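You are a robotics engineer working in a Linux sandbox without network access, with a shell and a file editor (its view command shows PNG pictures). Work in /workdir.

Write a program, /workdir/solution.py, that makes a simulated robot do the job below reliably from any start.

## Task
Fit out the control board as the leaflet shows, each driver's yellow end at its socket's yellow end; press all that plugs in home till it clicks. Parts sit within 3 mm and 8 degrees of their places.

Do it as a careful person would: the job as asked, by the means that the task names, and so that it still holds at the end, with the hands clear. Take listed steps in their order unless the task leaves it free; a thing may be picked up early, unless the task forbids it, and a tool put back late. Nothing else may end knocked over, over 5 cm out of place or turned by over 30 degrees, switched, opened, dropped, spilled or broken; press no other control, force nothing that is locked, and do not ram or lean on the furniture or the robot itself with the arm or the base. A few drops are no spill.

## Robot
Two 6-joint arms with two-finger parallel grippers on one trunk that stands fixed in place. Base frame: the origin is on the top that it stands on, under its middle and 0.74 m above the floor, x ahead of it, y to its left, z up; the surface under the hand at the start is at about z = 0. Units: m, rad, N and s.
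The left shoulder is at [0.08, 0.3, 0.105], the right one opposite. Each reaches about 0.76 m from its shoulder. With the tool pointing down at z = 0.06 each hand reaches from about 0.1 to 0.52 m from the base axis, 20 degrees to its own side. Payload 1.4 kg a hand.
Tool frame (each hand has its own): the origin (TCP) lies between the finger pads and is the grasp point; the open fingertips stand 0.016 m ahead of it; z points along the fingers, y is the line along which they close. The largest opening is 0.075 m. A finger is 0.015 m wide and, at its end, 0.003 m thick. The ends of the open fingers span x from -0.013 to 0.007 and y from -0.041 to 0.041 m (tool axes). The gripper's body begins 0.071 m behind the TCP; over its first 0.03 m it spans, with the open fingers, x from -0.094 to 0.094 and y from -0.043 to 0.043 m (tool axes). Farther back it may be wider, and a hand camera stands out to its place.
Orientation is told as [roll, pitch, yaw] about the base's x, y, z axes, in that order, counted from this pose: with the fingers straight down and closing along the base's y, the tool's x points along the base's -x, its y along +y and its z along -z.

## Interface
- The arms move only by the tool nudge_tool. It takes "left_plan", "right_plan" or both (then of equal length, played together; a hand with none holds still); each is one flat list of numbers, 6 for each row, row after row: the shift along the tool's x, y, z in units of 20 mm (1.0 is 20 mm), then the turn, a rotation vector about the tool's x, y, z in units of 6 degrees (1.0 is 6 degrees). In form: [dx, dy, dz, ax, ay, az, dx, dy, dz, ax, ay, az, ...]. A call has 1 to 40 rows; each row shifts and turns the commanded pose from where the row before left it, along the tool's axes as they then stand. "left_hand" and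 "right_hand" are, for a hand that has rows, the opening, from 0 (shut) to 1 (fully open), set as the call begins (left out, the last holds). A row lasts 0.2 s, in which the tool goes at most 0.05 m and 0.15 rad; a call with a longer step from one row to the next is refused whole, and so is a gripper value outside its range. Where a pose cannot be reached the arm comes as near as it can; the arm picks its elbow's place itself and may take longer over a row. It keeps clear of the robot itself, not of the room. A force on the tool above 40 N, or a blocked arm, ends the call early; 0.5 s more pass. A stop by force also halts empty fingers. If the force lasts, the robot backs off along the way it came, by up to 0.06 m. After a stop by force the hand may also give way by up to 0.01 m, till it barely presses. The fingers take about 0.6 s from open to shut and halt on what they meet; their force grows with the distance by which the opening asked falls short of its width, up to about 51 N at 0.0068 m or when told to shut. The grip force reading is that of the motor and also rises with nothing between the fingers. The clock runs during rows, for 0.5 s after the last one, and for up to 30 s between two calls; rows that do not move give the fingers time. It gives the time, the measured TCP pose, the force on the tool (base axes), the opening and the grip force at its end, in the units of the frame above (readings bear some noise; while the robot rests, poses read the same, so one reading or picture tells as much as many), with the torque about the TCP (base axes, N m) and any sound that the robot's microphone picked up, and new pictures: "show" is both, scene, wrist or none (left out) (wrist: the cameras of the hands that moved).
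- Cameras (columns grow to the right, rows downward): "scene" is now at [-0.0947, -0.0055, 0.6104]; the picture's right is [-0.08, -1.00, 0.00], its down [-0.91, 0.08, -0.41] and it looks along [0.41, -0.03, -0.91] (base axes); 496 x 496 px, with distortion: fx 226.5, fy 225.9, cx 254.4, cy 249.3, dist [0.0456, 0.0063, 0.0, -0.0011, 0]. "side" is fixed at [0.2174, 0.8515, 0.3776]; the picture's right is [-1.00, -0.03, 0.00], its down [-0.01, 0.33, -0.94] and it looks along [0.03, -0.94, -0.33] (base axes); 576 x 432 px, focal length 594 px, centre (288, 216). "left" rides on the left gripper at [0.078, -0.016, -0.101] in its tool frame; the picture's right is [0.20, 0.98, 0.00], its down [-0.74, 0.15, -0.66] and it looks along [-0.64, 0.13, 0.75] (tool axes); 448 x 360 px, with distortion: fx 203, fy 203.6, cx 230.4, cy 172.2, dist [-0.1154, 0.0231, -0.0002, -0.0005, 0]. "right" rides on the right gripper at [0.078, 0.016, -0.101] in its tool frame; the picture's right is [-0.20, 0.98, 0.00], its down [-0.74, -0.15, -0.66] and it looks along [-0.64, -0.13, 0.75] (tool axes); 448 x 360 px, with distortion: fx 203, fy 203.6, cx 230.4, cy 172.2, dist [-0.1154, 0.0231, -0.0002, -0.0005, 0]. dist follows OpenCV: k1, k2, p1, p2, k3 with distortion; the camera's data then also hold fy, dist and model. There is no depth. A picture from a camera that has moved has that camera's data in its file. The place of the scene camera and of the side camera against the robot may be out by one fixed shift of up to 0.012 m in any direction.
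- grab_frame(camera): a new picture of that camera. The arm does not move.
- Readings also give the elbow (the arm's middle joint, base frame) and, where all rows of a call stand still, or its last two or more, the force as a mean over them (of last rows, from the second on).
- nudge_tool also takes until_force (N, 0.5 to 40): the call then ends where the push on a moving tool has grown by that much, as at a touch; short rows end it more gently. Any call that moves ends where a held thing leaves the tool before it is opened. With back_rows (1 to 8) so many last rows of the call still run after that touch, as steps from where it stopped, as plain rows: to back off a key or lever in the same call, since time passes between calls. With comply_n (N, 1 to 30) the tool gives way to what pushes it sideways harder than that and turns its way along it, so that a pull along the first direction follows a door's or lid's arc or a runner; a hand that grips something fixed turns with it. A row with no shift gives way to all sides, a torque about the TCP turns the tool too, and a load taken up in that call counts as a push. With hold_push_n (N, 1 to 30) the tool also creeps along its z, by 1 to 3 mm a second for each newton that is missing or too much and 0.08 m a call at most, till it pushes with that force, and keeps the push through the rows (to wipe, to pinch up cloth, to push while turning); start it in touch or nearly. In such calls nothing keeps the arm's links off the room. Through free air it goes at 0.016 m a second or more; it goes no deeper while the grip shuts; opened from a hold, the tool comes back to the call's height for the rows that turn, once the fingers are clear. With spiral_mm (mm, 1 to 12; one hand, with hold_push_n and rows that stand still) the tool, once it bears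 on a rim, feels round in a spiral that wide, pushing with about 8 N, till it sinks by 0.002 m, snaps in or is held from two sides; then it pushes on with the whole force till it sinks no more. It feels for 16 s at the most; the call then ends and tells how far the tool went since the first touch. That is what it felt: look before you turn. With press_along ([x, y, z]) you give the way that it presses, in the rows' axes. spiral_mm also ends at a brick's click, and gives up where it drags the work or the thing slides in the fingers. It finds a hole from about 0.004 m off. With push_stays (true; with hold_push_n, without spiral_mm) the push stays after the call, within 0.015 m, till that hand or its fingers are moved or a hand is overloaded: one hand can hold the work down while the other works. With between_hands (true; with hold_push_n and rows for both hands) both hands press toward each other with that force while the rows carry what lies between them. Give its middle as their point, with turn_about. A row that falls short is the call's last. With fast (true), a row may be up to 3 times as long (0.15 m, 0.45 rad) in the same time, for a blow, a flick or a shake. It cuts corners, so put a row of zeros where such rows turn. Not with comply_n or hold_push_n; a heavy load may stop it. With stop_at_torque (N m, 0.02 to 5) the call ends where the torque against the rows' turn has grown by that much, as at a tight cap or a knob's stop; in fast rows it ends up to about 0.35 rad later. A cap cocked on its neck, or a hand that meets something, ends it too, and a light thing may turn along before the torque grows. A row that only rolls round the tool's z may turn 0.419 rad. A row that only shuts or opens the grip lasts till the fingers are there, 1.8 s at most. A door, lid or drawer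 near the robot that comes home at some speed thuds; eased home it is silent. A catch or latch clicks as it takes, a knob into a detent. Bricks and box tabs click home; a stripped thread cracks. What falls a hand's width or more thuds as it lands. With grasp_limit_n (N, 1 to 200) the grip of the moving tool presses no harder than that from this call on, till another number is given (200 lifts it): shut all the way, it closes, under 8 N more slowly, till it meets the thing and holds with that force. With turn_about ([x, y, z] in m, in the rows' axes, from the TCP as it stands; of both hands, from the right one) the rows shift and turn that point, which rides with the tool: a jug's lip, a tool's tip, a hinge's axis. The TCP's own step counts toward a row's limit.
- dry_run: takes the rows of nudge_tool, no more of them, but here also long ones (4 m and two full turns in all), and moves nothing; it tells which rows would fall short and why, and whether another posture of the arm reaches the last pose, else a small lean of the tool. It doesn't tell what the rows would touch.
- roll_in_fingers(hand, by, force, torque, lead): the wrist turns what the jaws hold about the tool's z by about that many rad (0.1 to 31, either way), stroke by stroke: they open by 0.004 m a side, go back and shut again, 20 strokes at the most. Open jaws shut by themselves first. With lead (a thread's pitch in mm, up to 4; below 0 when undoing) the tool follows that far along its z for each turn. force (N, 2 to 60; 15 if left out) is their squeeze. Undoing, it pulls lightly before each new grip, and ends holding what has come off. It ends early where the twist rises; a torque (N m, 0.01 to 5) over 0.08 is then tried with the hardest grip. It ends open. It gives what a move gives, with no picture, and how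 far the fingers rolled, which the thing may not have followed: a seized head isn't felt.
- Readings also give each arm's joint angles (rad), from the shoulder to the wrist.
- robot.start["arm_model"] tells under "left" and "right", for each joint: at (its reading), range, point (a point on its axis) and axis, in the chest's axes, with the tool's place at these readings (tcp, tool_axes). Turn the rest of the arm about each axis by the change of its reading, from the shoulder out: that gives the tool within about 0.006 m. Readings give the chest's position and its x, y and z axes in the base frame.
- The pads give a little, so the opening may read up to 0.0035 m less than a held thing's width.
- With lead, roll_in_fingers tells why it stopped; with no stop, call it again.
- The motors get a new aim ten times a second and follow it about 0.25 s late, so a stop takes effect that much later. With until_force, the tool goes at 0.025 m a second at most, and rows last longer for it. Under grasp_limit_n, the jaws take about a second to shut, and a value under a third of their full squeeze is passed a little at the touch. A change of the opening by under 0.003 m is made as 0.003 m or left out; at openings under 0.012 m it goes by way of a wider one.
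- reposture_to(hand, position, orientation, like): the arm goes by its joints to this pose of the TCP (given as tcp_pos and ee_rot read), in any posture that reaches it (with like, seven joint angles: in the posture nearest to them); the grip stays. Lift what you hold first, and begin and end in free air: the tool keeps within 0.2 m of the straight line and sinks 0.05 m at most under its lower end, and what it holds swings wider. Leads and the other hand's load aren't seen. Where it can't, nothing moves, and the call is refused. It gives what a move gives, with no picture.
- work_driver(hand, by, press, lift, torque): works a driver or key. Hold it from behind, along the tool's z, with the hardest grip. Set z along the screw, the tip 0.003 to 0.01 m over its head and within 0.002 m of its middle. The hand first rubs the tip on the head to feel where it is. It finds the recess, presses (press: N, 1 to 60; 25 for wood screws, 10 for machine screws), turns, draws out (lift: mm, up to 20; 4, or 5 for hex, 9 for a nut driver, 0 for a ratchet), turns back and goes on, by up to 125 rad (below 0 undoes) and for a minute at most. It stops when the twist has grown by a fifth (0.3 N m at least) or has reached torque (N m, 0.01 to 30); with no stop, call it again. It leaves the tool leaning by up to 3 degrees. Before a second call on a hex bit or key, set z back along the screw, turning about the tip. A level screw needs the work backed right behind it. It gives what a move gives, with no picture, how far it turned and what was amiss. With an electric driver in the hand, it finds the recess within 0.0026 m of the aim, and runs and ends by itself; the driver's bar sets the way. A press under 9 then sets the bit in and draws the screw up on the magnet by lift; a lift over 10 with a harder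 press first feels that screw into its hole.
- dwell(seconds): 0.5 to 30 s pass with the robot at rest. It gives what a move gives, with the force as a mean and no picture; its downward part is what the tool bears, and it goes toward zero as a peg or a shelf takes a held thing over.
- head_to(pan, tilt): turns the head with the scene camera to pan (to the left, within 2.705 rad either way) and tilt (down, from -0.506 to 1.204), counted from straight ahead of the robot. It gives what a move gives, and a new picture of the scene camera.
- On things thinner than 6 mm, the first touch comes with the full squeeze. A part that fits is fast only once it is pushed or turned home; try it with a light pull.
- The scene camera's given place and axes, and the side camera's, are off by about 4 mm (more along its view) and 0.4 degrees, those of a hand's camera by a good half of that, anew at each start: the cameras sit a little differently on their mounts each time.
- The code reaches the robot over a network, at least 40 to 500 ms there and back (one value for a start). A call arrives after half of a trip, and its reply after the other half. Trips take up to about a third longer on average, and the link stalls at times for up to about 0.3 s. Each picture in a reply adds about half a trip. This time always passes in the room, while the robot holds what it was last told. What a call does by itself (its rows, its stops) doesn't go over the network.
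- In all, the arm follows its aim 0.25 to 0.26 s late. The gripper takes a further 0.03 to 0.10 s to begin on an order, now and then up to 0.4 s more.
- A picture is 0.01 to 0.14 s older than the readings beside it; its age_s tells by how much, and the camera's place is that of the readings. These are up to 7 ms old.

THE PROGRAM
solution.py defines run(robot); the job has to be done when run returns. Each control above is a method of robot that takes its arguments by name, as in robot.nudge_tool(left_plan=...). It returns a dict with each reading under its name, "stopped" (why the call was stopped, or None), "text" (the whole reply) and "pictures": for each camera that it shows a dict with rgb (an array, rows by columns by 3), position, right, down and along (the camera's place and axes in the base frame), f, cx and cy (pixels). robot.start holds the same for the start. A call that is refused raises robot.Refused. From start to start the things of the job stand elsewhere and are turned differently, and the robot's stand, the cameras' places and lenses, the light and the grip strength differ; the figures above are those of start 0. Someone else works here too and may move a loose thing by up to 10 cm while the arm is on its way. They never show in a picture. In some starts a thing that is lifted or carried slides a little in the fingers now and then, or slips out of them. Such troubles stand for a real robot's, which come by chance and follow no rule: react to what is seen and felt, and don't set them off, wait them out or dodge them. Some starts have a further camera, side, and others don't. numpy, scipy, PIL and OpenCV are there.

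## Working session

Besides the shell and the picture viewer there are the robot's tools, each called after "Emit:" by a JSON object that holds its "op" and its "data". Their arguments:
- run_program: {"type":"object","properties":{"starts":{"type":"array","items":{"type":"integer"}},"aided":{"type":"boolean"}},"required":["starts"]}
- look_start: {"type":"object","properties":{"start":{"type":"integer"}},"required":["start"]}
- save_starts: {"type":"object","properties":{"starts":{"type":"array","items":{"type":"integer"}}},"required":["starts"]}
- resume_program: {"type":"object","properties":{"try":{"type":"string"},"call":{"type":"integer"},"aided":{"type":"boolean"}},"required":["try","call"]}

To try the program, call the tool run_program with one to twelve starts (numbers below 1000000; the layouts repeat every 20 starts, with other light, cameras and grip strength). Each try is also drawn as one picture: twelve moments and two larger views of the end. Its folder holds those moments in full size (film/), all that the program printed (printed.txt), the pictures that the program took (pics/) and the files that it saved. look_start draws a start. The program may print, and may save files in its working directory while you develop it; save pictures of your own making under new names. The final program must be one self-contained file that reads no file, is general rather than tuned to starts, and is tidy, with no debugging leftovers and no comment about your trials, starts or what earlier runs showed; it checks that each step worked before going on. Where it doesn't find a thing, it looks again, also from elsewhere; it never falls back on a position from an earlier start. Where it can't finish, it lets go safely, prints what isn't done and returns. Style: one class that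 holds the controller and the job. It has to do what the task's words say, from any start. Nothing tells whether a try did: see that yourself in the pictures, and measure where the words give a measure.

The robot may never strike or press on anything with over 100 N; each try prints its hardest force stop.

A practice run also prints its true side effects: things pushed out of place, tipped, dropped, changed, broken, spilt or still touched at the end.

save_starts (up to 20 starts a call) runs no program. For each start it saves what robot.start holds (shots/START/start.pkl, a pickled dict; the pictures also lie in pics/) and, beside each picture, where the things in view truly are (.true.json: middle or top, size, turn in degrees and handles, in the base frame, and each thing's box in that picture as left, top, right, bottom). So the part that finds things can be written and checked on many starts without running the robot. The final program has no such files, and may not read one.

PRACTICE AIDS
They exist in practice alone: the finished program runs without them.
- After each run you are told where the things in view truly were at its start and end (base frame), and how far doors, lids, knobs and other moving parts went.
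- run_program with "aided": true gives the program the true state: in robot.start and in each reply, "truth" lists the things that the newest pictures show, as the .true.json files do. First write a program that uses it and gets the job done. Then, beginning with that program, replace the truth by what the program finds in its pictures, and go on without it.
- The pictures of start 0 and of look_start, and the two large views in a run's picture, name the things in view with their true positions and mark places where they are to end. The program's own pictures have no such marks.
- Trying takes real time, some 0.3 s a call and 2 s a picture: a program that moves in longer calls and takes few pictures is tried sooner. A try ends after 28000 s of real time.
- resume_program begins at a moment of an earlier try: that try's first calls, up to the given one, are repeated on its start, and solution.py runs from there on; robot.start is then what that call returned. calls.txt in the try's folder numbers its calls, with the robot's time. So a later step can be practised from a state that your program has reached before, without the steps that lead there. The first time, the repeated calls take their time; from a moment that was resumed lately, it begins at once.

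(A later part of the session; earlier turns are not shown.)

```bash
cd /workdir; cat src/c_models.py src/e_filter.py
```

```text
from b_shapes import *


# ---------------------------------------------------------------- the robot's own shape

# Cross-sections of a finger from its tip back: z, x from, x to, inner face, outer face.
FINGER = ((15.2, -3.4, 6.5, 0, 2.5), (13.7, -5.3, 6.9, 0, 2.8), (-7.5, -24.2, 6.8, 0.3, 6.4),
          (-22.3, -37.4, 7.1, 1.3, 11.1), (-47.3, -59.6, 7.1, 2.7, 21.8), (-57.3, -81, 6, 3.5, 27.1),
          (-64, -92, 7, 3.5, 28))
TIP = np.array([1.5, 0, 15.2]) * MM


def hand_shape(hand, inner, outer=None):
    """A hand with its fingers at an opening, or with the room they sweep between two openings."""
    inner, outer = inner / MM / 2, (outer or inner) / MM / 2
    pieces = []
    for side in (-1, 1):
        cuts = [(z, x0, x1, *sorted((side * (inner + y0), side * (outer + y1)))) for z, x0, x1, y0, y1 in FINGER]
        pieces += [wedge(low, high, 'finger' if low[0] > -50 else 'unknown') for high, low in zip(cuts, cuts[1:])]
    body = [block((-96, 9), span(0, 2 * max(48, outer + 30)), (-100, -60)), block((-76, -12), (-32, 32), (-170, -100))]
    camera = [block((64, 98), span(-16 * SIDE[hand], 30), (-121, -87)),
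              block((-12, 70), span(-8 * SIDE[hand], 28), (-135, -105))]
    return solid(pieces + body + camera, blunt=0.1)


def hand_balls(hand, steps):
    """Points on a shut hand with their radii, and the side to which each moves as it opens."""
    corners = hand_shape(hand, 0).corners
    groups = [([1], 0, -1), ([7], 0, 1), ([0], 0, -1), ([6], 0, 1), ([2, 3], 1, -1), ([8, 9], 1, 1),
              ([4], 2, -1), ([10], 2, 1), ([12, 13, 14, 15], 2, 0)]
    rows = [(*point, (0, 2 * MM, 5 * MM)[level], side)
            for which, level, side in groups for point in skin(corners[which], steps[level])]
    rows = np.unique(np.round(rows, 4), axis=0)
    return Record(points=rows[:, :3], radii=rows[:, 3], sides=rows[:, 4:] * Y_AXIS / 2)


ARM_SHAPES = [solid([block((-48, 48), (-48, 48), (-105, 45))]), solid([block((-45, 45), (-42, 42), (-45, 305))]),
              solid([block((-55, 45), (-38, 38), (-40, 285))]), solid([block((-75, 45), (-42, 42), (-35, 110))])]
ARM_BALLS = [(1, (0.15, 0.21, 0.264), 0.05), (2, (0.07, 0.13, 0.19, 0.25), 0.042), (3, (0.037, 0.074), 0.045)]
STAND = solid([block((-120, 65), (-50, 50), (0, 700)), block((-120, 55), (-300, 300), (0, 125))]
              + [block((15, 105), span(y, 220), (0, 20)) for y in (-305, 305)]
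              + [block((10, 110), span(y, 100), (0, 100)) for y in (-300, 300)])
TABLE = solid([block((-300, 1200), (-1200, 1200), (-300, 0))])
BACKDROP = solid([block((-9000, 9000), (-9000, 9000), (3000, 3100), 'wood')])


# ---------------------------------------------------------------- the things of the job

HALF_TURN = pose(np.diag([-1.0, -1.0, 1.0]))
DRIVER_SOCKETS, FUSE_HOLDERS = (-72, -36, 0, 36, 72), (-88, -56, -24)


def slot(x, y, width, length, top):
    return block(span(x, width), span(y, length), (top - 1, top + 0.02), 'slot')


def board_shape():
    """The control board: x runs toward the extruder socket, y toward the terminals."""
    body = [block((-125, 125), (-85, 85), (0, 34), 'case'), block((-112.3, 112.3), (-72.2, 72.2), (38.4, 40), 'pcb'),
            block(span(22, 30.3), span(-43, 30.3), (40, 51.1), 'black'),
            block(span(72, 9.3), span(-43, 28.3), (40, 49.1), 'cream')]
    details = [slot(72, -43, 2.7, 22.2, 49.1), block(span(90, 13.35), (-85.02, -84), span(18, 5.5), 'slot')]
    details += [block(span(5.5 * k - 20, 2.8), (-85.02, -84), span(16, 17.1), 'slot') for k in range(12)]
    marks = [(10, -33, 51), (34, -33, 51), (72, -39, 49), (90, -85, 18), (-20, -85, 16), (40, -85, 16)]
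    bounds = [block((-82, 82), (46, 70), (40, 51.1))]
    for x in DRIVER_SOCKETS:
        body += [block(span(x, 19.5), span(26, 27.4), (40, 49), 'black')]
        details += [slot(x - 6.35, 26, 2.9, 21.6, 49), slot(x + 6.35, 26, 2.9, 21.6, 49),
                    block(span(x, 19.54), span(38.2, 3.04), (40, 49.1), 'yellow'),
                    rod(x, 50, 3.55, (40, 49.2), 'black'), rod(x, 50, 3.55, (49.2, 49.5), 'white'),
                    block(span(x, 18), span(65.5, 9), (40, 51.1), 'terminal')]
        marks += [(x, 42, 49), (x, 12, 49), (x, 65, 51)]
    for x in FUSE_HOLDERS:
        body += [block(span(x, 9.3), span(-43, 23.3), (40, 50.1), 'black')]
        details += [slot(x, -43, 2.9, 16.8, 50.1)]
        marks += [(x, -38, 50)]
    for x, width, length in ((-80, 7.8, 5.8), (-50, 11.8, 5.8), (-2, 15.8, 15.8), (44, 9.9, 7.9), (82, 14, 6)):
        details += [block(span(x, width), span(-13 if x == -80 else -12, length), (40, 41.7), 'black')]
        marks += [(x, -12, 42)]
    for s in (-1, 1):
        details += [block(span(s * 105, 10), (-70, 70), (-2.9, 0))]
        details += [rod(s * 102, 26, 5.5, (40, 43.1), 'steel'), rod(s * 102, 26, 2.3, (40, 59.5), 'steel'),
                    slot(22 + s * 8, -43, 2.9, 16.7, 51.1),
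                    rod(s * 106, -66, 2.9, (40, 41), 'steel'), rod(s * 106, 66, 2.9, (40, 41), 'steel')]
        bounds += [block(span(s * 102, 6), span(26, 6), (40, 60))]
        marks += [(s * 102, 26, 43), (s * 112, -72, 40), (s * 112, 72, 40), (s * 125, -85, 34)]
    return solid(body + details, body + bounds, marks=np.array(marks) * MM, blunt=0.1)


def driver_shape(colour):
    """Like every part: the plane z = 0 meets its seat, and it plugs in along -z."""
    body = [block(span(0, 15.2), span(0, 20.3), (2.5, 4.1), 'white'), block(span(0, 14), (5.3, 10), (4.1, 10), 'yellow')]
    details = [block(span(0, 10.4), (-10, 4), (4.1, 7.1), colour)]
    details += [block(span(k * 2.925, 1.3), (-10, 4), (4.1, 16), colour) for k in range(-2, 3)]
    bounds = [block(span(0, 13), (-10, 4), (4.1, 16))]
    for x in (-6.35, 6.35):
        body += [block(span(x, 2.5), span(0, 20.3), (0, 2.5), 'black')]
        details += [block(span(x, 0.64), span((k - 3.5) * 2.54, 0.64), (-6, 0), 'gold') for k in range(8)]
        bounds += [block(span(x, 0.64), span(0, 18.4), (-6, 0))]
    return solid(body + details, body + bounds, kind='driver', colour=colour, top=np.array([0, -1.5, 16]) * MM, twins=[np.eye(4)], plug=6 * MM, blunt=0.1,
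                 ups=np.array([X_AXIS, -X_AXIS, Y_AXIS, -Y_AXIS, -Z_AXIS]))


def fuse_shape(colour):
    pieces = [block(span(0, 4), span(0, 18.5), (0, 10.5), colour), block(span(0, 5), span(0, 19), (10.5, 12.5), colour)]
    pieces += [block(span(0, 0.8), span(y, 5.2), (-7, 0), 'steel') for y in (-4.65, 4.65)]
    return solid(pieces, kind='fuse', colour=colour, twins=[np.eye(4), HALF_TURN], plug=7 * MM, blunt=0.1,
                 ups=np.array([X_AXIS, -X_AXIS]))


def relay_shape():
    pieces = [block(span(0, 28), span(0, 28), (0, 25), 'orange')]
    pieces += [block(span(x, 0.8), span(y, 6.3), (-9, 0), 'steel') for x in (-8, 8) for y in (-4.3, 4.3)]
    return solid(pieces, kind='relay', colour='orange', twins=[np.eye(4), HALF_TURN], plug=9 * MM, blunt=0.1,
                 ups=np.r_[np.eye(3), -np.eye(3)])


def radio_shape():
    pieces = [block(span(0, 1.6), span(0, 25), (0, 22), 'purple'), block(span(0, 6), span(0, 25), (22, 32), 'purple'),
              block(span(0, 1.6), span(0, 21), (-6, 0), 'purple')]
    shield = block(span(0, 3), span(0, 16), (4, 20), 'shield')
    return solid(pieces + [shield], pieces, kind='radio', colour='purple', twins=[np.eye(4), HALF_TURN], plug=6 * MM, blunt=0.1,
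                 ups=np.array([X_AXIS, -X_AXIS, Z_AXIS]))


def stick_shape():
    body, plug = (span(0, 18), span(0, 9), (0, 40)), block(span(0, 12), span(0, 4.5), (-12, 0), 'steel')
    return solid([bevelled(*body[:2], (-1.5, 40.5), 0.9, 'ivory'), plug], [block(*body), plug], kind='stick', colour='ivory',
                 twins=[np.eye(4), HALF_TURN], plug=12 * MM, blunt=0.1, ups=np.array([Y_AXIS, -Y_AXIS]))


def bridge_shape():
    deck = [block(span(0, 220), span(0, 46), (30, 40), 'grey')]
    details = [rod(x, 0, 19, (29.98, 40.02), 'black', 16) for x in (-52, 0, 52)]
    details += [rod(x, 0, 5.5, (0, 30), 'grey') for x in (-102, 102)]
    legs = [block(span(x, 11), span(0, 11), (0, 30)) for x in (-102, 102)]
    return solid(deck + details, deck + legs, kind='bridge', colour='grey', twins=[np.eye(4), HALF_TURN], plug=16.4 * MM,
                 blunt=0.1, ups=np.array([Y_AXIS, -Y_AXIS, Z_AXIS, -Z_AXIS]))


def leaflet_steps():
    """What goes where on the control board, in the leaflet's order."""
    axis_driver = driver_shape('blue')
    rows = [(f'{name} driver', axis_driver, (x, 26, 49)) for name, x in zip(('X', 'Y', 'Z1', 'Z2'), DRIVER_SOCKETS)]
    rows += [('extruder driver', driver_shape('red'), (DRIVER_SOCKETS[-1], 26, 49))]
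    rows += [(f'{amps} A fuse', fuse_shape(colour), (x, -43, 50.1))
             for amps, colour, x in zip((10, 15, 30), ('scarlet', 'blue', 'green'), FUSE_HOLDERS)]
    rows += [('relay', relay_shape(), (22, -43, 51.1)), ('radio card', radio_shape(), (72, -43, 49.1)),
             ('memory stick', stick_shape(), (90, -85, 18)), ('fan bridge', bridge_shape(), (0, 26, 43.1))]
    return [Record(name=name, shape=shape, part=None, presses=0, shifts=0, seat=pose(spin(X_AXIS, np.pi / 2 * (shape.kind == 'stick')), np.array(at) * MM))
            for name, shape, at in rows]


def holder(x, y, width, length, top, slots, long):
    return [block(span(x, width), span(y, length), (9, top), 'pink')] + [slot(x + s, y, 2.9, long, top) for s in slots]


def parts_board_shape(hand):
    """The board with foam holders on one hand's side, its y axis pointing away from the robot."""
    if hand == 'left':
        groups = [holder(x, y, 22.5, 29.3, 19, (-6.35, 6.35), 21.6) for x, y in ((-65, -75), (0, -75), (65, -75), (0, 0))]
        groups += [holder(-40, 75, 30.5, 30.5, 20, (-8, 8), 16.7), holder(55, 60, 12, 29, 19, (0,), 22),
                   [block(span(-65, 29.3), span(0, 22.5), (9, 19), 'pink'), slot(-65, -6.35, 21.6, 2.9, 19),
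                    slot(-65, 6.35, 21.6, 2.9, 19)]]
    else:
        groups = [holder(x, -75, 12.5, 25.5, 20, (0,), 16.8) for x in (-80, -30, 20)]
        groups += [[block(span(x, 4), span(55, 4), (9, 12), 'black')] for x in (-102, 102)]
    plate = block(span(0, 210 if hand == 'left' else 250), (-120, 120), (0, 9), 'ply')
    marks = np.r_[[g[0].verts[4:].mean(0) for g in groups], plate.verts[4:]]
    rest = [block(span(80, 12), (-78, -48), (9, 15))] * (hand == 'right')
    return solid([plate] + sum(groups, rest), [plate] + rest + [g[0] for g in groups], marks=marks, blunt=0.25)


CARD_HOLDER = solid([block(span(0, 12), span(0, 29), (-10, 0), 'pink')])


def leaflet_shape():
    """The leaflet leans back from its foot, which runs along its y axis."""
    return solid([wedge((0, 0, 193, -210, 210), (267, 186, 195, -210, 210))])


LEAFLET_FOOT = solid([block((0, 30), (-212, 212), (0, 1), 'paper'), block((-20, 0), (-240, 240), (0, 1), 'wood'),
                      block((0, 30), (-245, -222), (0, 1), 'wood'), block((0, 30), (222, 245), (0, 1), 'wood')])
from d_vision import *


# ---------------------------------------------------------------- the controller and the job

# Errors of an arm in the filter's state: joint offsets, their drift with posture, sag per N m, camera mount, base.
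OFFSET, DRIFT, SAG, MOUNT, BASE = (np.arange(k, min(k + 6, 27)) for k in range(0, 27, 6))
DRIFT_SIZE = 0.0025
ARM_ERRORS = np.r_[np.radians([0.8, 0.7, 0.9, 4, 2.2, 3.2]), [DRIFT_SIZE] * 6, np.array([1, 1, 1.5, 3, 5, 5]) * 1e-3,
                   [0.0028] * 3, [0.003] * 3, [0.0025] * 3]
USUAL_SAG = np.array([0, 0.5, 1.5, 3.5, 2, 0]) * 1e-3
FIRST = {'left': 0, 'right': 27, 'scene': 54, 'things': 60}
ON_TABLE = scatter([0.01, 0.01, 1e-4], [5e-4, 5e-4, 0.05])


def arm_scatter(hand):
    """Covariance of an arm's errors: whatever its joints' offsets are, its readings are nearly right at home."""
    home = joints_for(hand, pose(DOWN, [0.4, 0.3 * SIDE[hand], 0.12]))[0]
    mix = np.diag(ARM_ERRORS)
    mix[BASE, :6] = (tool_at(hand, home) - tool_at(hand, home + mix[:6, :6] / 100))[:, :3, 3].T * 100
    return mix @ mix.T


class Setback(Exception):
    """A step did not work; the caller may try it again."""


class Job:
    """Holds what is known about the robot and the table, moves the arms and fits the parts."""

    def setup(self, robot):
        self.robot = robot
        self.rng = np.random.default_rng(0)
        self.lenses, self.lens, self.gains, self.things, self.shunned = {}, {}, {}, [], []
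        self.state = np.zeros(FIRST['things'])
        self.cov = np.diag(np.r_[np.zeros(FIRST['scene']), [0.008] * 3, [0.007] * 3] ** 2)
        for hand in HANDS:
            cells = slice(FIRST[hand], FIRST[hand] + len(ARM_ERRORS))
            self.cov[cells, cells] = arm_scatter(hand)
        self.mounts = {h: inv(tool_reading(robot.start, h)) @ camera_reading(robot.start['pictures'][h]) for h in HANDS}
        self.q, self.opening, self.aims, self.fences, self.hints, self.clicks, self.backer = {}, {}, {}, [], [], 0, None
        self.balls = {hand: hand_balls(hand, (0.006, 0.014, 0.035)) for hand in HANDS}
        self.close_balls = {hand: hand_balls(hand, (0.004, 0.016, 0.05)) for hand in HANDS}
        self.note(robot.start)
        self.board, self.leaflet = self.add('control board', board_shape()), self.add('leaflet', leaflet_shape())
        self.trays = {hand: self.add('parts board', parts_board_shape(hand)) for hand in HANDS}
        self.steps = leaflet_steps()
        self.parts = [self.add(step.shape.kind, step.shape) for step in self.steps]

    # ------------------------------------------------------------ the filter

    def add(self, name, shape, **more):
        thing = Record(name=name, shape=shape, X=None, holder=None, cells=np.arange(6) + len(self.state), **more)
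        self.state, self.cov = np.pad(self.state, (0, 6)), np.pad(self.cov, (0, 6))
        self.things.append(thing)
        return thing

    def place(self, thing, X, cov, holder=None):
        """Starts the estimate of a thing anew, in the frame of the table or of the hand or board that holds it."""
        thing.X, thing.holder = X, holder
        self.cov[thing.cells], self.cov[:, thing.cells] = 0, 0
        self.loosen(thing, cov)

    def loosen(self, thing, cov):
        self.cov[np.ix_(thing.cells, thing.cells)] += cov

    def note(self, reply):
        """Takes in the readings of a reply."""
        self.reply = reply
        self.clicks += any(sound in str(reply.get('heard')) for sound in ('snap', 'click'))
        for hand in HANDS:
            q = joints_for(hand, tool_reading(reply, hand))[0]
            moved = norm(q - self.q.get(hand, q))
            if moved > 0.002:
                kept, cells = 0.96 * np.exp(-moved / 0.8), FIRST[hand] + DRIFT
                self.state[cells] *= kept
                self.cov[cells] *= kept
                self.cov[:, cells] *= kept
                self.cov[cells, cells] += (1 - kept ** 2) * DRIFT_SIZE ** 2
            self.q[hand], self.opening[hand] = q, reply[hand + '_gripper_width']

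    def joint_errors(self, hand, q, state):
        e = state[..., FIRST[hand]:]
        return e[..., OFFSET] + e[..., DRIFT] + (e[..., SAG] + USUAL_SAG) * gravity_torques(hand, q)

    def links(self, hand, q, state=None):
        """Where the links and the tool truly are at these joint readings."""
        state = self.state if state is None else state
        return shifted(link_frames(hand, q + self.joint_errors(hand, q, state)), state[..., None, FIRST[hand] + BASE])

    def tool(self, hand, state=None):
        return self.links(hand, self.q[hand], state)[..., -1, :, :]

    def joints(self, hand, M):
        """The joint readings at which the tool truly is at these poses, and their room to the limits."""
        true, room = joints_for(hand, shifted(M, -self.state[FIRST[hand] + BASE]))
        q = true - self.joint_errors(hand, true - self.joint_errors(hand, true, self.state), self.state)
        return q, np.minimum(room, joint_room(q))

    def mount(self, hand, state):
        return twist(state[..., FIRST[hand] + MOUNT], self.mounts[hand][:3, 3]) @ self.mounts[hand]

    def camera(self, view, state=None):
        """The frame in which a measurement is made: that of a picture's camera, or the control board's for a touch."""
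        state = self.state if state is None else state
        if view is self.board:
            return self.where(self.board, state)
        if view.name == 'scene':
            return twist(state[..., FIRST['scene']:FIRST['things']], view.given[:3, 3]) @ view.given
        return self.links(view.name, view.q[view.name], state)[..., -1, :, :] @ self.mount(view.name, state)

    def where(self, thing, state=None):
        """A thing's pose in the base frame."""
        X = thing.X
        if state is not None and len(thing.cells):
            X = twist(state[..., thing.cells], carry(X, thing.shape.middle)) @ X
        if thing.holder is None:
            return X
        return (self.tool(thing.holder, state) if thing.holder in HANDS else self.where(self.board, state)) @ X

    def middle(self, thing):
        return carry(self.where(thing), thing.shape.middle)

    def belief(self, thing, view, state=None, pivot=None):
        """A thing's pose as a camera should see it, how that depends on the state, and how sure it is."""
        state = self.state if state is None else state
        cells = np.unique(np.r_[:FIRST['things'], self.board.cells, thing.cells])
        states = np.tile(state, (len(cells) + 1, 1))
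        states[np.arange(len(cells)) + 1, cells] += 1e-4
        X = inv(self.camera(view, states)) @ self.where(thing, states)
        pivot = carry(X[0], thing.shape.middle) if pivot is None else pivot
        J = np.zeros((6, len(state)))
        J[:, cells] = gap(X[1:], X[0], pivot).T / 1e-4
        return Record(X=X[0], pivot=pivot, J=J, cov=J @ self.cov @ J.T + 1e-10 * np.eye(6))

    def fuse(self, thing, view, fit, pivot):
        """Updates the whole state with the fit of one thing in one picture."""
        state = self.state
        for _ in range(3):
            belief = self.belief(thing, view, state, pivot)
            miss = gap(fit.X, belief.X, pivot) + belief.J @ (state - self.state)
            gain = self.cov @ belief.J.T @ np.linalg.inv(np.eye(6) + fit.info @ belief.cov)
            state = self.state + gain @ (fit.pull + fit.info @ miss)
        self.cov -= gain @ fit.info @ belief.J @ self.cov
        self.state, self.cov = state, (self.cov + self.cov.T) / 2
        for other in self.things:
            if other.X is not None:
                other.X = twist(state[other.cells], carry(other.X, other.shape.middle)) @ other.X
            state[other.cells] = 0

    # ------------------------------------------------------------ pictures

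    def view_of(self, name, picture):
        """A picture at full and at half size."""
        views, rgb = [], picture['rgb'].astype(F32) * self.gains.get(name, F32(1))
        for k in (1, 2):
            optics = (picture['f'] / k, picture.get('fy', picture['f']) / k, (picture['cx'] + 0.5) / k - 0.5,
                      (picture['cy'] + 0.5) / k - 0.5, tuple(picture.get('dist', [0] * 5)), rgb.shape[1::-1])
            if optics not in self.lenses:
                self.lenses[optics] = lens_of(*optics)
            views.append(Record(name=name, rgb=rgb, lens=self.lenses[optics], blur=0.65 if k == 1 else 0.4,
                                given=camera_reading(picture), q=dict(self.q), opening=dict(self.opening),
                                open=np.ones(rgb.shape[:2], F32)))
            rgb = halved(rgb)
        views[0].half, self.lens[name] = views[1], views[0].lens
        return views[0]

    def balance(self, name, picture):
        """Sets a camera's colour gains so that the wood in its picture has its usual colour."""
        view = self.masked(self.view_of(name, picture))
        px, shown = plan_pixels(view, self.camera(view), 0)
        near = (shown > 0.99)[60:-60, 35:190]
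        rgb = cv2.remap(view.rgb, px, None, cv2.INTER_LINEAR)[60:-60, 35:190][near]
        wood = rgb[(rgb[:, 0] > 1.05 * rgb[:, 1]) & (rgb[:, 1] > 1.1 * rgb[:, 2]) & (rgb[:, 0] > 70)]
        self.gains[name] = (np.array(PAINT['wood']) / np.median(wood, 0)).astype(F32)

    def masked(self, view, thing=None, things=None):
        """The view with what the robot and known things cover marked as not open."""
        others = self.others(view, thing, things)
        keys, _ = render(view.half.lens, np.array([(0, 0), view.half.lens.size]), BACKDROP, np.eye(4), others)
        covered = cv2.dilate((keys == 1).astype(np.uint8), np.ones((3, 3), np.uint8))
        view.open = 1 - cv2.resize(covered.astype(F32), view.lens.size)
        return view

    def arm_shapes(self, hand, view=None):
        """An arm and its hand as they stand now, or as they stood for a picture."""
        frames = self.links(hand, (view or self).q[hand])
        return list(zip(ARM_SHAPES, frames)) + [(hand_shape(hand, (view or self).opening[hand]), frames[-1])]

    def others(self, view, thing=None, things=None):
        """What may hide a thing in a picture, in the camera's frame."""
        shapes = [(t.shape, shifted(self.where(t), -0.003 * Z_AXIS * (t in self.trays.values())))
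                  for t in (self.things if things is None else things) if t is not thing and t.X is not None]
        shapes += self.arm_shapes('left', view) + self.arm_shapes('right', view)
        into = inv(self.camera(view))
        return [(shape, into @ X) for shape, X in shapes]

    def sight_fingers(self, view):
        """Learns how the camera sits on its hand from the fingers in its picture."""
        hand = view.name
        fingers = Record(shape=hand_shape(hand, self.opening[hand]), X=np.eye(4), holder=hand, cells=np.arange(0))
        belief = self.belief(fingers, view)
        fit = align(view.half, fingers.shape, belief.X, [], belief, [(4, 10), (2, 8), (0.8, 4)])
        fit = fit and align(view, fingers.shape, fit.X, [], belief, [(0, 6)])
        if fit:
            self.fuse(fingers, view, fit, belief.pivot)

    def sight_large(self, thing, view):
        """Measures the control board or a parts board in a picture; tells whether it is there, or None if little shows."""
        belief, others, shape = self.belief(thing, view), self.others(view, thing), thing.shape
        px, J = flow(view.lens, carry(belief.X, shape.marks), belief.pivot)
        shown = in_picture(view.lens, px, 5) & (carry(belief.X, shape.marks)[:, 2] > 0.03)
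        if shown.sum() < 3:
            return None
        doubt = np.sqrt(np.einsum('nij,jk,nik->n', J, belief.cov, J)[shown].max())
        X = belief.X
        if doubt > 3:
            X = lock(view.half, shape, X, others, belief.cov, belief.pivot, int(min(doubt + 3, 26)))[0]
        X, agree, tried = lock(view, shape, X, others, belief.cov + scatter(0.001, 0.005), belief.pivot, 8)
        seen = agree >= min(5, 1 + len(shape.marks) // 4, 3 if doubt < 4 and 2 * agree >= tried else 5)
        glimpsed = thing is self.board and 2 < tried <= 8 and doubt < 6
        if seen or glimpsed:
            fit = align(view, shape, X, others, belief, [(0, 4)]) if seen else align(view, shape, belief.X, others, belief, [(1, 5), (0, 5)])
        if not (seen or glimpsed) or not fit:
            if thing is self.board: self.log('large-no', thing.name, view.name, 'doubt', doubt, 'agree', agree, tried)
            return False if tried > 8 else None
        miss = gap(fit.X, belief.X, belief.pivot)
        surprise = miss @ np.linalg.solve(belief.cov, miss)
        self.log('large', thing.name, view.name, 'doubt', doubt, 'agree', agree, tried, 'cost', fit.cost, 'miss', miss * 1e3, 'chi', surprise)
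        if not seen and (fit.cost > 1.25 or surprise > 8):
            return False
        self.loosen(thing, ON_TABLE / 10 * (surprise > 15))
        self.fuse(thing, view, fit, belief.pivot)
        return seen or None

    def log(self, *words):
        print(*[np.round(w, 2) if isinstance(w, (float, np.ndarray, np.floating)) else w for w in words], flush=True)
```

```bash
cd /workdir; cat src/f_motion.py src/g_survey.py
```

```text
from e_filter import *

JOINT_WEIGHTS = np.array([1, 1, 1, 0.7, 0.7, 0.45])
REST = np.array([0.35, -0.6, 1.75, 1.3, 0, 0])
STILL, BACKING, LEVEL_STRAIN = [0.0] * 6, 4, 0.1


def bent(hand, q, bend):
    """Aims that lie beyond a posture by a bend, or by as much of it as the arm takes without halting."""
    far = norm((tool_at(hand, q + bend) - tool_at(hand, q))[:3, 3])
    return np.clip(q + bend / max(1, far / LEVEL_STRAIN), JOINT_LOW + 0.02, JOINT_HIGH - 0.02)


class Job(Job):
    # ------------------------------------------------------------ moving

    def held(self, hand):
        return next((t for t in self.things if t.holder == hand), None)

    def walls(self, hand=None, without=()):
        """All that a hand must keep clear of; with no hand, the same without the arms."""
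        shapes = [(TABLE, np.eye(4)), (STAND, np.eye(4))] + self.fences
        shapes += self.arm_shapes(OTHER[hand]) if hand else []
        shapes += [(t.shape, self.where(t)) for t in self.things
                   if t.X is not None and t not in without and t.holder not in set(HANDS) - {OTHER.get(hand)}]
        return joined([walls_of(*shape) for shape in shapes])

    def room(self, hand, q, walls, opening=None, load=True, beyond=0.03):
        """How far an arm, its hand and its load stay off the walls at these joint readings."""
        frames, balls, part = self.links(hand, q), self.balls[hand], self.held(hand)
        points, radii = balls.points + balls.sides * (self.opening[hand] if opening is None else opening), balls.radii
        if load and part:
            points, radii = np.r_[points, carry(part.X, part.shape.skin)], np.pad(radii, (0, len(part.shape.skin)))
        room = clearance(walls, carry(frames[..., -1, :, :], points), radii, beyond)
        for link, heights, radius in ARM_BALLS:
            centres = carry(frames[..., link, :, :], np.outer(heights, Z_AXIS))
            room = np.minimum(room, clearance(walls, centres, radius, beyond))
        camera = carry(inv(frames[..., 1, :, :]) @ frames[..., -1, :, :], self.mounts[hand][:3, 3])
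        return np.minimum(room, norm(camera - np.clip(camera, 0, UPPER_ARM * Z_AXIS)) - 0.07)

    def nudge(self, hand, rows=STILL, opening=None, **options):
        if opening is not None:
            options[hand + '_hand'] = float(np.clip(opening / FULL_OPENING, 0, 1))
        try:
            self.note(self.robot.nudge_tool(**{hand + '_plan': np.ravel(rows).tolist()}, **options))
        except self.robot.Refused as refusal:
            raise Setback(f'a move was refused: {refusal}')
        for part in filter(None, map(self.held, HANDS)):
            if self.opening[part.holder] < 0.0003:
                part.X = part.holder = None
                raise Setback(f'the {part.name} has slipped out of the fingers')
        return self.reply

    def follow(self, hand, q, **options):
        """Moves along joint readings that begin with the present ones; tells why it stopped early, if it did."""
        rows = rows_for(tool_at(hand, q))
        for first in range(0, len(rows), 40):
            stopped = self.nudge(hand, rows[first:first + 40], **options)['stopped']
            if stopped:
                return stopped
        return None

    def exert(self, hand, path, force=0):
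        """Leads the joints' aims along a path, beyond what the tool touches. A hand that backs the board meets the force."""
        backer, options = self.backer, {}
        if backer and backer.hand in self.aims:
            aim = bent(backer.hand, backer.touch, max(force - 3, BACKING) * backer.bend)
            aims = np.linspace(self.aims[backer.hand], aim, len(path))
            options[backer.hand + '_plan'], self.aims[backer.hand] = rows_for(tool_at(backer.hand, aims)).ravel().tolist(), aims[-1]
        self.aims[hand] = path[-1]
        stopped = self.follow(hand, path, **options)
        if stopped:
            self.log('STOPPED', stopped)
            self.aims = {pressing: self.q[pressing] for pressing in self.aims}
        return stopped

    def leg(self, hand, start, end, step=0.04, turn=0.14):
        """Joint readings on the straight way between two postures, near enough to each other to be rows."""
        rows = rows_for(tool_at(hand, np.linspace(start, end, 11)))
        count = 10 * max(norm(rows[:, :3]).max() * 0.02 / step, norm(rows[:, 3:]).max() * np.radians(6) / turn)
        return np.linspace(start, end, int(count) + 2)

    def route(self, hand, goal, margin=0.022):
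        """Postures that lead to the goal clear of everything, found on a lazily checked random roadmap."""
        walls, ends = self.walls(hand), np.array([self.q[hand], goal])
        end_room, end_tools = self.room(hand, ends, walls), self.links(hand, ends)[:, -1]

        def clear(q):
            corners = carry(self.links(hand, q)[:, -1], [TIP, (0.09, 0, -0.1), (-0.09, 0, -0.1)])
            away = norm(corners[:, None] - carry(end_tools, [TIP, (0.09, 0, -0.1), (-0.09, 0, -0.1)])).max(-1)
            return self.room(hand, q, walls) > np.minimum(margin, (end_room - 0.002 + 0.15 * away).min(1))

        if clear(self.leg(hand, *ends, 0.012, 0.07)).all():
            return ends
        backed = [shifted(M, way * far) for M in end_tools for far in (0.03, 0.07)
                  for way in (Z_AXIS, -M[:3, 2], unit(Z_AXIS - M[:3, 2] + 1e-3))]
        backed, reach = self.joints(hand, np.array(backed))
        for spread in (0.35, 0.7):
            nodes = ends[0] + self.rng.random((120, 1)) * (ends[1] - ends[0]) + spread * self.rng.normal(size=(120, 6))
            nodes = np.r_[backed[reach > 0.03], np.clip(nodes, JOINT_LOW + 0.1, JOINT_HIGH - 0.1)]
            nodes = np.r_[ends, nodes[clear(nodes)][:60]]
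            cost, checked = norm((nodes[:, None] - nodes) * JOINT_WEIGHTS) + 0.1, set()
            for _ in range(150):
                way = cheapest_way(cost)
                if way is None:
                    break
                for a, b in sorted(set(zip(way, way[1:])) - checked):
                    if not clear(self.leg(hand, nodes[a], nodes[b], 0.012, 0.07)).all():
                        cost[a, b] = cost[b, a] = np.inf
                        break
                    checked.add((a, b))
                else:
                    return nodes[way]
        return None

    def travel(self, hand, goal, postures=None):
        """Goes to a posture by a clear way."""
        for _ in range(2):
            postures = self.route(hand, goal) if postures is None else postures
            if postures is None:
                raise Setback(f'the {hand} hand finds no clear way')
            path = np.concatenate([self.leg(hand, a, b) for a, b in zip(postures, postures[1:])])
            stopped, postures = self.follow(hand, path), None
            if stopped:
                raise Setback(f'the {hand} hand was stopped: {stopped}')
            if norm(rows_for(tool_at(hand, np.array([self.q[hand], goal])))[0]) < 1:
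                return
        raise Setback(f'the {hand} hand falls short of its goal')

    def rest(self, hand):
        goal = REST * [SIDE[hand], 1, 1, 1, 1, 1]
        if norm(self.q[hand] - goal) > 0.2:
            self.travel(hand, goal)

    def slide(self, hand, M, step=0.015, **options):
        """Moves the tool straight to a pose."""
        q, _ = self.joints(hand, straight(self.tool(hand), M, step))
        return self.follow(hand, q, **options)

    def ease(self, hand):
        """Takes the push off a hand, and first off the other if this one backs it."""
        if self.backer and self.backer.hand == hand:
            self.ease(OTHER[hand])
            self.backer = None
        if hand in self.aims:
            self.exert(hand, self.leg(hand, self.aims[hand], self.q[hand], *((0.01, 0.04) if self.backer else (0.02, 0.08))))
            self.aims.pop(hand, None)

    def settle(self, hand, M, within=0.0005, tries=4):
        """Moves the tool straight to a pose and makes up for what its soft joints leave; tells how far off it ends."""
        miss, owed = gap(M, self.tool(hand), M[:3, 3]), np.zeros(6)
        for k in range(tries):
            if norm(miss[:3]) + 0.02 * norm(miss[3:]) < within:
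                break
            stopped = self.slide(hand, M)
            if stopped:
                raise Setback(f'the {hand} hand was stopped: {stopped}')
            miss = gap(M, self.tool(hand), M[:3, 3])
            owed = miss + owed * (miss[:3] @ owed[:3] > 0)
            if 0.0035 < norm(miss[:3]) < 0.7 * norm(owed[:3]) > 0.007:  # Something holds it off.
                self.aims[hand] = self.joints(hand, twist(owed, M[:3, 3]) @ self.tool(hand))[0]
                self.ease(hand)
                self.log('blocked', hand, owed * 1e3)
                break
        self.log('settle', hand, k, miss * 1e3)
        return norm(miss[:3])

    def back_off(self, hand):
        """Takes the push off a hand and draws it away from what it is close to."""
        self.ease(hand)
        M, part, walls = self.tool(hand), self.held(hand), self.walls(hand)
        if self.room(hand, self.q[hand], walls) < 0.01:
            ways = unit([Z_AXIS, -M[:3, 2], Z_AXIS - 0.99 * M[:3, 2], self.where(part)[:3, 2] if part else Z_AXIS])
            paths = shifted(M, ways[:, None] * np.linspace(0.003, 0.03, 8)[:, None])
            q, reach = self.joints(hand, paths)
            self.slide(hand, paths[np.argmax(self.room(hand, q, walls).sum(1) - (reach.min(1) < 0)), -1])

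    def showing(self, hand, q, part):
        """The share of a part that a hand's camera would see from a posture."""
        view, lens = Record(name=hand, q={**self.q, hand: q}, opening=self.opening), self.lens[hand]
        X = inv(self.camera(view)) @ self.where(part)
        window = window_of(lens, carry(X, part.shape.verts), 1)
        seen, whole = ((render(lens, window, part.shape, X, others)[0] > 1).sum() for others in (self.others(view, part), ()))
        return seen / (whole + 1)

    def viewpoint(self, hand, spot, near, far, cost, target=None, top=-0.6, count=4000):
        """Goes to a posture whose camera sees the spot; cost rates the directions and distances it is seen from."""
        side, distance = unit(self.rng.normal(size=(count, 3))), self.rng.uniform(near, far, count)
        ray = np.c_[self.rng.uniform(-0.5, 0.5, count), self.rng.uniform(top, -0.25, count), np.ones(count)]
        R = facing(-side) @ spin(Z_AXIS, self.rng.uniform(-np.pi, np.pi, count)) @ np.swapaxes(facing(ray), 1, 2)
        q, reach = self.joints(hand, pose(R, spot + side * distance[:, None]) @ inv(self.mount(hand, self.state)))
        total = cost(side, distance) + 0.25 * norm((q - self.q[hand]) * JOINT_WEIGHTS)
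        order = [k for k in np.argsort(total) if reach[k] > 0.08 and np.isfinite(total[k])]
        walls, screens = self.walls(hand), self.walls(hand, [target])
        for first in range(0, len(order), 25):
            some = np.array(order[first:first + 25])
            sight = spot + side[some, None] * np.geomspace(0.01 if target else 0.18 * distance[some], distance[some], 24).T[..., None]
            free = some[(self.room(hand, q[some], walls) > 0.02) & (clearance(screens, sight) > 0.002)]
            for k in [k for k in free[:8] if not target or self.showing(hand, q[k], target) > 0.35][:2]:
                postures = self.route(hand, q[k])
                if postures is not None:
                    self.travel(hand, q[k], postures)
                    return side[k]
        raise Setback(f'the {hand} camera cannot see the spot')
from f_motion import *

GROUNDS = [PAINT[name] for name in ('wood', 'grain', 'ply', 'paper')]
PLAN_X, PLAN_Y = np.meshgrid(*map(np.arange, PLAN_LOW, PLAN_HIGH, [PLAN_CELL] * 2))


class Job(Job):
    # ------------------------------------------------------------ looking round

    def snap(self, name):
        """A new picture from a camera at rest."""
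        if name == 'scene':
            return self.view_of(name, self.robot.grab_frame(camera=name)['pictures'][name])
        return self.view_of(name, self.nudge(name, show='wrist')['pictures'][name])

    def plan(self, views, height, paints, grounds=GROUNDS):
        return plan_of([(view, self.camera(view)) for view in views], height, paints, grounds)

    def find_board(self, view):
        """Searches a whole picture for the control board; tells whether it was found."""
        paints, before = ['pcb', 'black', 'yellow', 'case'], (self.board.X, self.cov.copy())
        plan = self.plan([self.masked(view, things=[self.leaflet])], 0.046, paints)
        for _, X in plan_search(plan, self.board.shape, paints, np.arange(60) * np.pi / 30)[:4]:
            self.place(self.board, X, ON_TABLE)
            if self.sight_large(self.board, view):
                return True
        self.board.X, self.cov = before
        return False

    def sight_board(self, view):
        """Measures the control board in a picture; if it has been moved, it is searched for and the step is given up."""
        seen = self.sight_large(self.board, view)
        if seen is False:
            before, scene = carry(self.board.X, self.board.shape.marks), view if view.name == 'scene' else self.snap('scene')
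            if not self.sight_large(self.board, scene) and (self.find_board(scene) or self.find_board(view)):
                if norm(carry(self.board.X, self.board.shape.marks) - before).max() > 0.004:
                    self.trying = None
                    raise Setback('the control board has been moved')
        return seen

    def find_leaflet(self, view):
        plan = np.clip(3 * self.plan([self.masked(view, self.leaflet)], 0, ['paper'], GROUNDS[:3]), -1, 1)
        plan[PLAN_X < self.board.X[0, 3] + 0.06] = 0
        found = plan_search(np.concatenate([plan, -plan], -1), LEAFLET_FOOT, ['paper', 'wood'], np.radians(np.arange(-20, 21, 2)))
        self.place(self.leaflet, shifted(found[0][1], -0.008 * X_AXIS), 0)

    def from_above(self, hand, spot):
        """A picture of a spot on the table from well above."""
        self.viewpoint(hand, np.array([*spot, 0.035]), 0.22, 0.32, lambda side, far: 4 * (1 - side[:, 2]) + 3 * far)
        return self.snap(hand)

    def overview(self, hand):
        """Pictures that cover a hand's side of the table; the arm is calibrated on the control board meanwhile."""
        views = [self.from_above(hand, self.board.X[:2, 3])]
        self.sight_board(views[0])
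        for x, out in ((0.2, 0.17), (0.42, 0.2), (0.42, 0.38), (0.22, 0.38)):
            views.append(self.from_above(hand, self.rng.normal((x, self.board.X[1, 3] + SIDE[hand] * out), 0.01)))
            self.sight_large(self.board, views[-1])
        return [self.masked(view, things=[self.board, self.leaflet]) for view in views]

    def find_tray(self, hand, views):
        """Finds a parts board by its pink holders."""
        tray = self.trays[hand]
        plan = self.plan(views, 0.018, ['pink', 'ply'], [PAINT[name] for name in ('wood', 'grain', 'paper', 'orange', 'scarlet')])
        plan[..., 0] = 4 * np.maximum(plan[..., 0] - np.maximum(plan[..., 1], 0), -0.2)
        plan[..., 1] = 0.3 * np.clip(plan[..., 1], -0.3, 0.3)
        plan[SIDE[hand] * (PLAN_Y - self.board.X[1, 3]) < 0] = 0
        found = plan_search(plan, tray.shape, ['pink', 'ply'], np.radians(np.arange(-120, -59, 2)))
        if tray.X is not None and norm(carry(found[0][1], tray.shape.marks) - carry(tray.X, tray.shape.marks)).max() > 0.025:
            self.forget_loose()
        self.place(tray, found[0][1], ON_TABLE)

    def forget_loose(self):
        for part in self.parts:
            if part.holder is None:
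                part.X = None

    def fence_in(self, tall, spots=()):
        """Keeps the arms over the table, above a height while it is unknown what stands there, and off some spots."""
        y = self.board.X[1, 3] / MM
        walls = [block((-300, 900), (y - 900, y - 640), (0, 900)), block((-300, 900), (y + 640, y + 900), (0, 900))]
        walls += [block(span(spot[0] / MM, 28), span(spot[1] / MM, 28), (0, 45)) for spot in spots]
        self.fences = [(solid(walls + [block((130, 800), (-900, 900), (-10, tall / MM))]), np.eye(4))]

    def first_look(self):
        """Sets the cameras' colours and finds the control board and the leaflet; tells whether it could."""
        for name in ('scene', *HANDS):
            self.balance(name, self.robot.start['pictures'][name])
        scene = self.view_of('scene', self.robot.start['pictures']['scene'])
        for pan, tilt in ((0, 1.0), (0.3, 1.1), (-0.3, 1.1), (0, 1.15)):
            if self.find_board(scene):
                self.find_leaflet(scene)
                return True
            scene = self.view_of('scene', self.robot.head_to(pan=pan, tilt=tilt)['pictures']['scene'])
        return False

    def survey(self):
        """Pictures of the whole table, in which the parts boards are found."""
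        self.fence_in(0.065)
        for hand in HANDS:
            self.rest(hand)
        sweep = [self.masked(self.snap('scene'), things=[self.board, self.leaflet])]
        for hand in HANDS:
            views = self.overview(hand)
            mean = dict(self.reply['pictures'][hand], rgb=np.mean([view.rgb for view in views], 0) / self.gains[hand])
            self.sight_fingers(self.view_of(hand, mean))
            self.find_tray(hand, views + sweep[:1])
            for view in views:
                self.sight_large(self.trays[hand], view)
            sweep += views
            self.rest(hand)
        self.fence_in(0)
        return sweep
```

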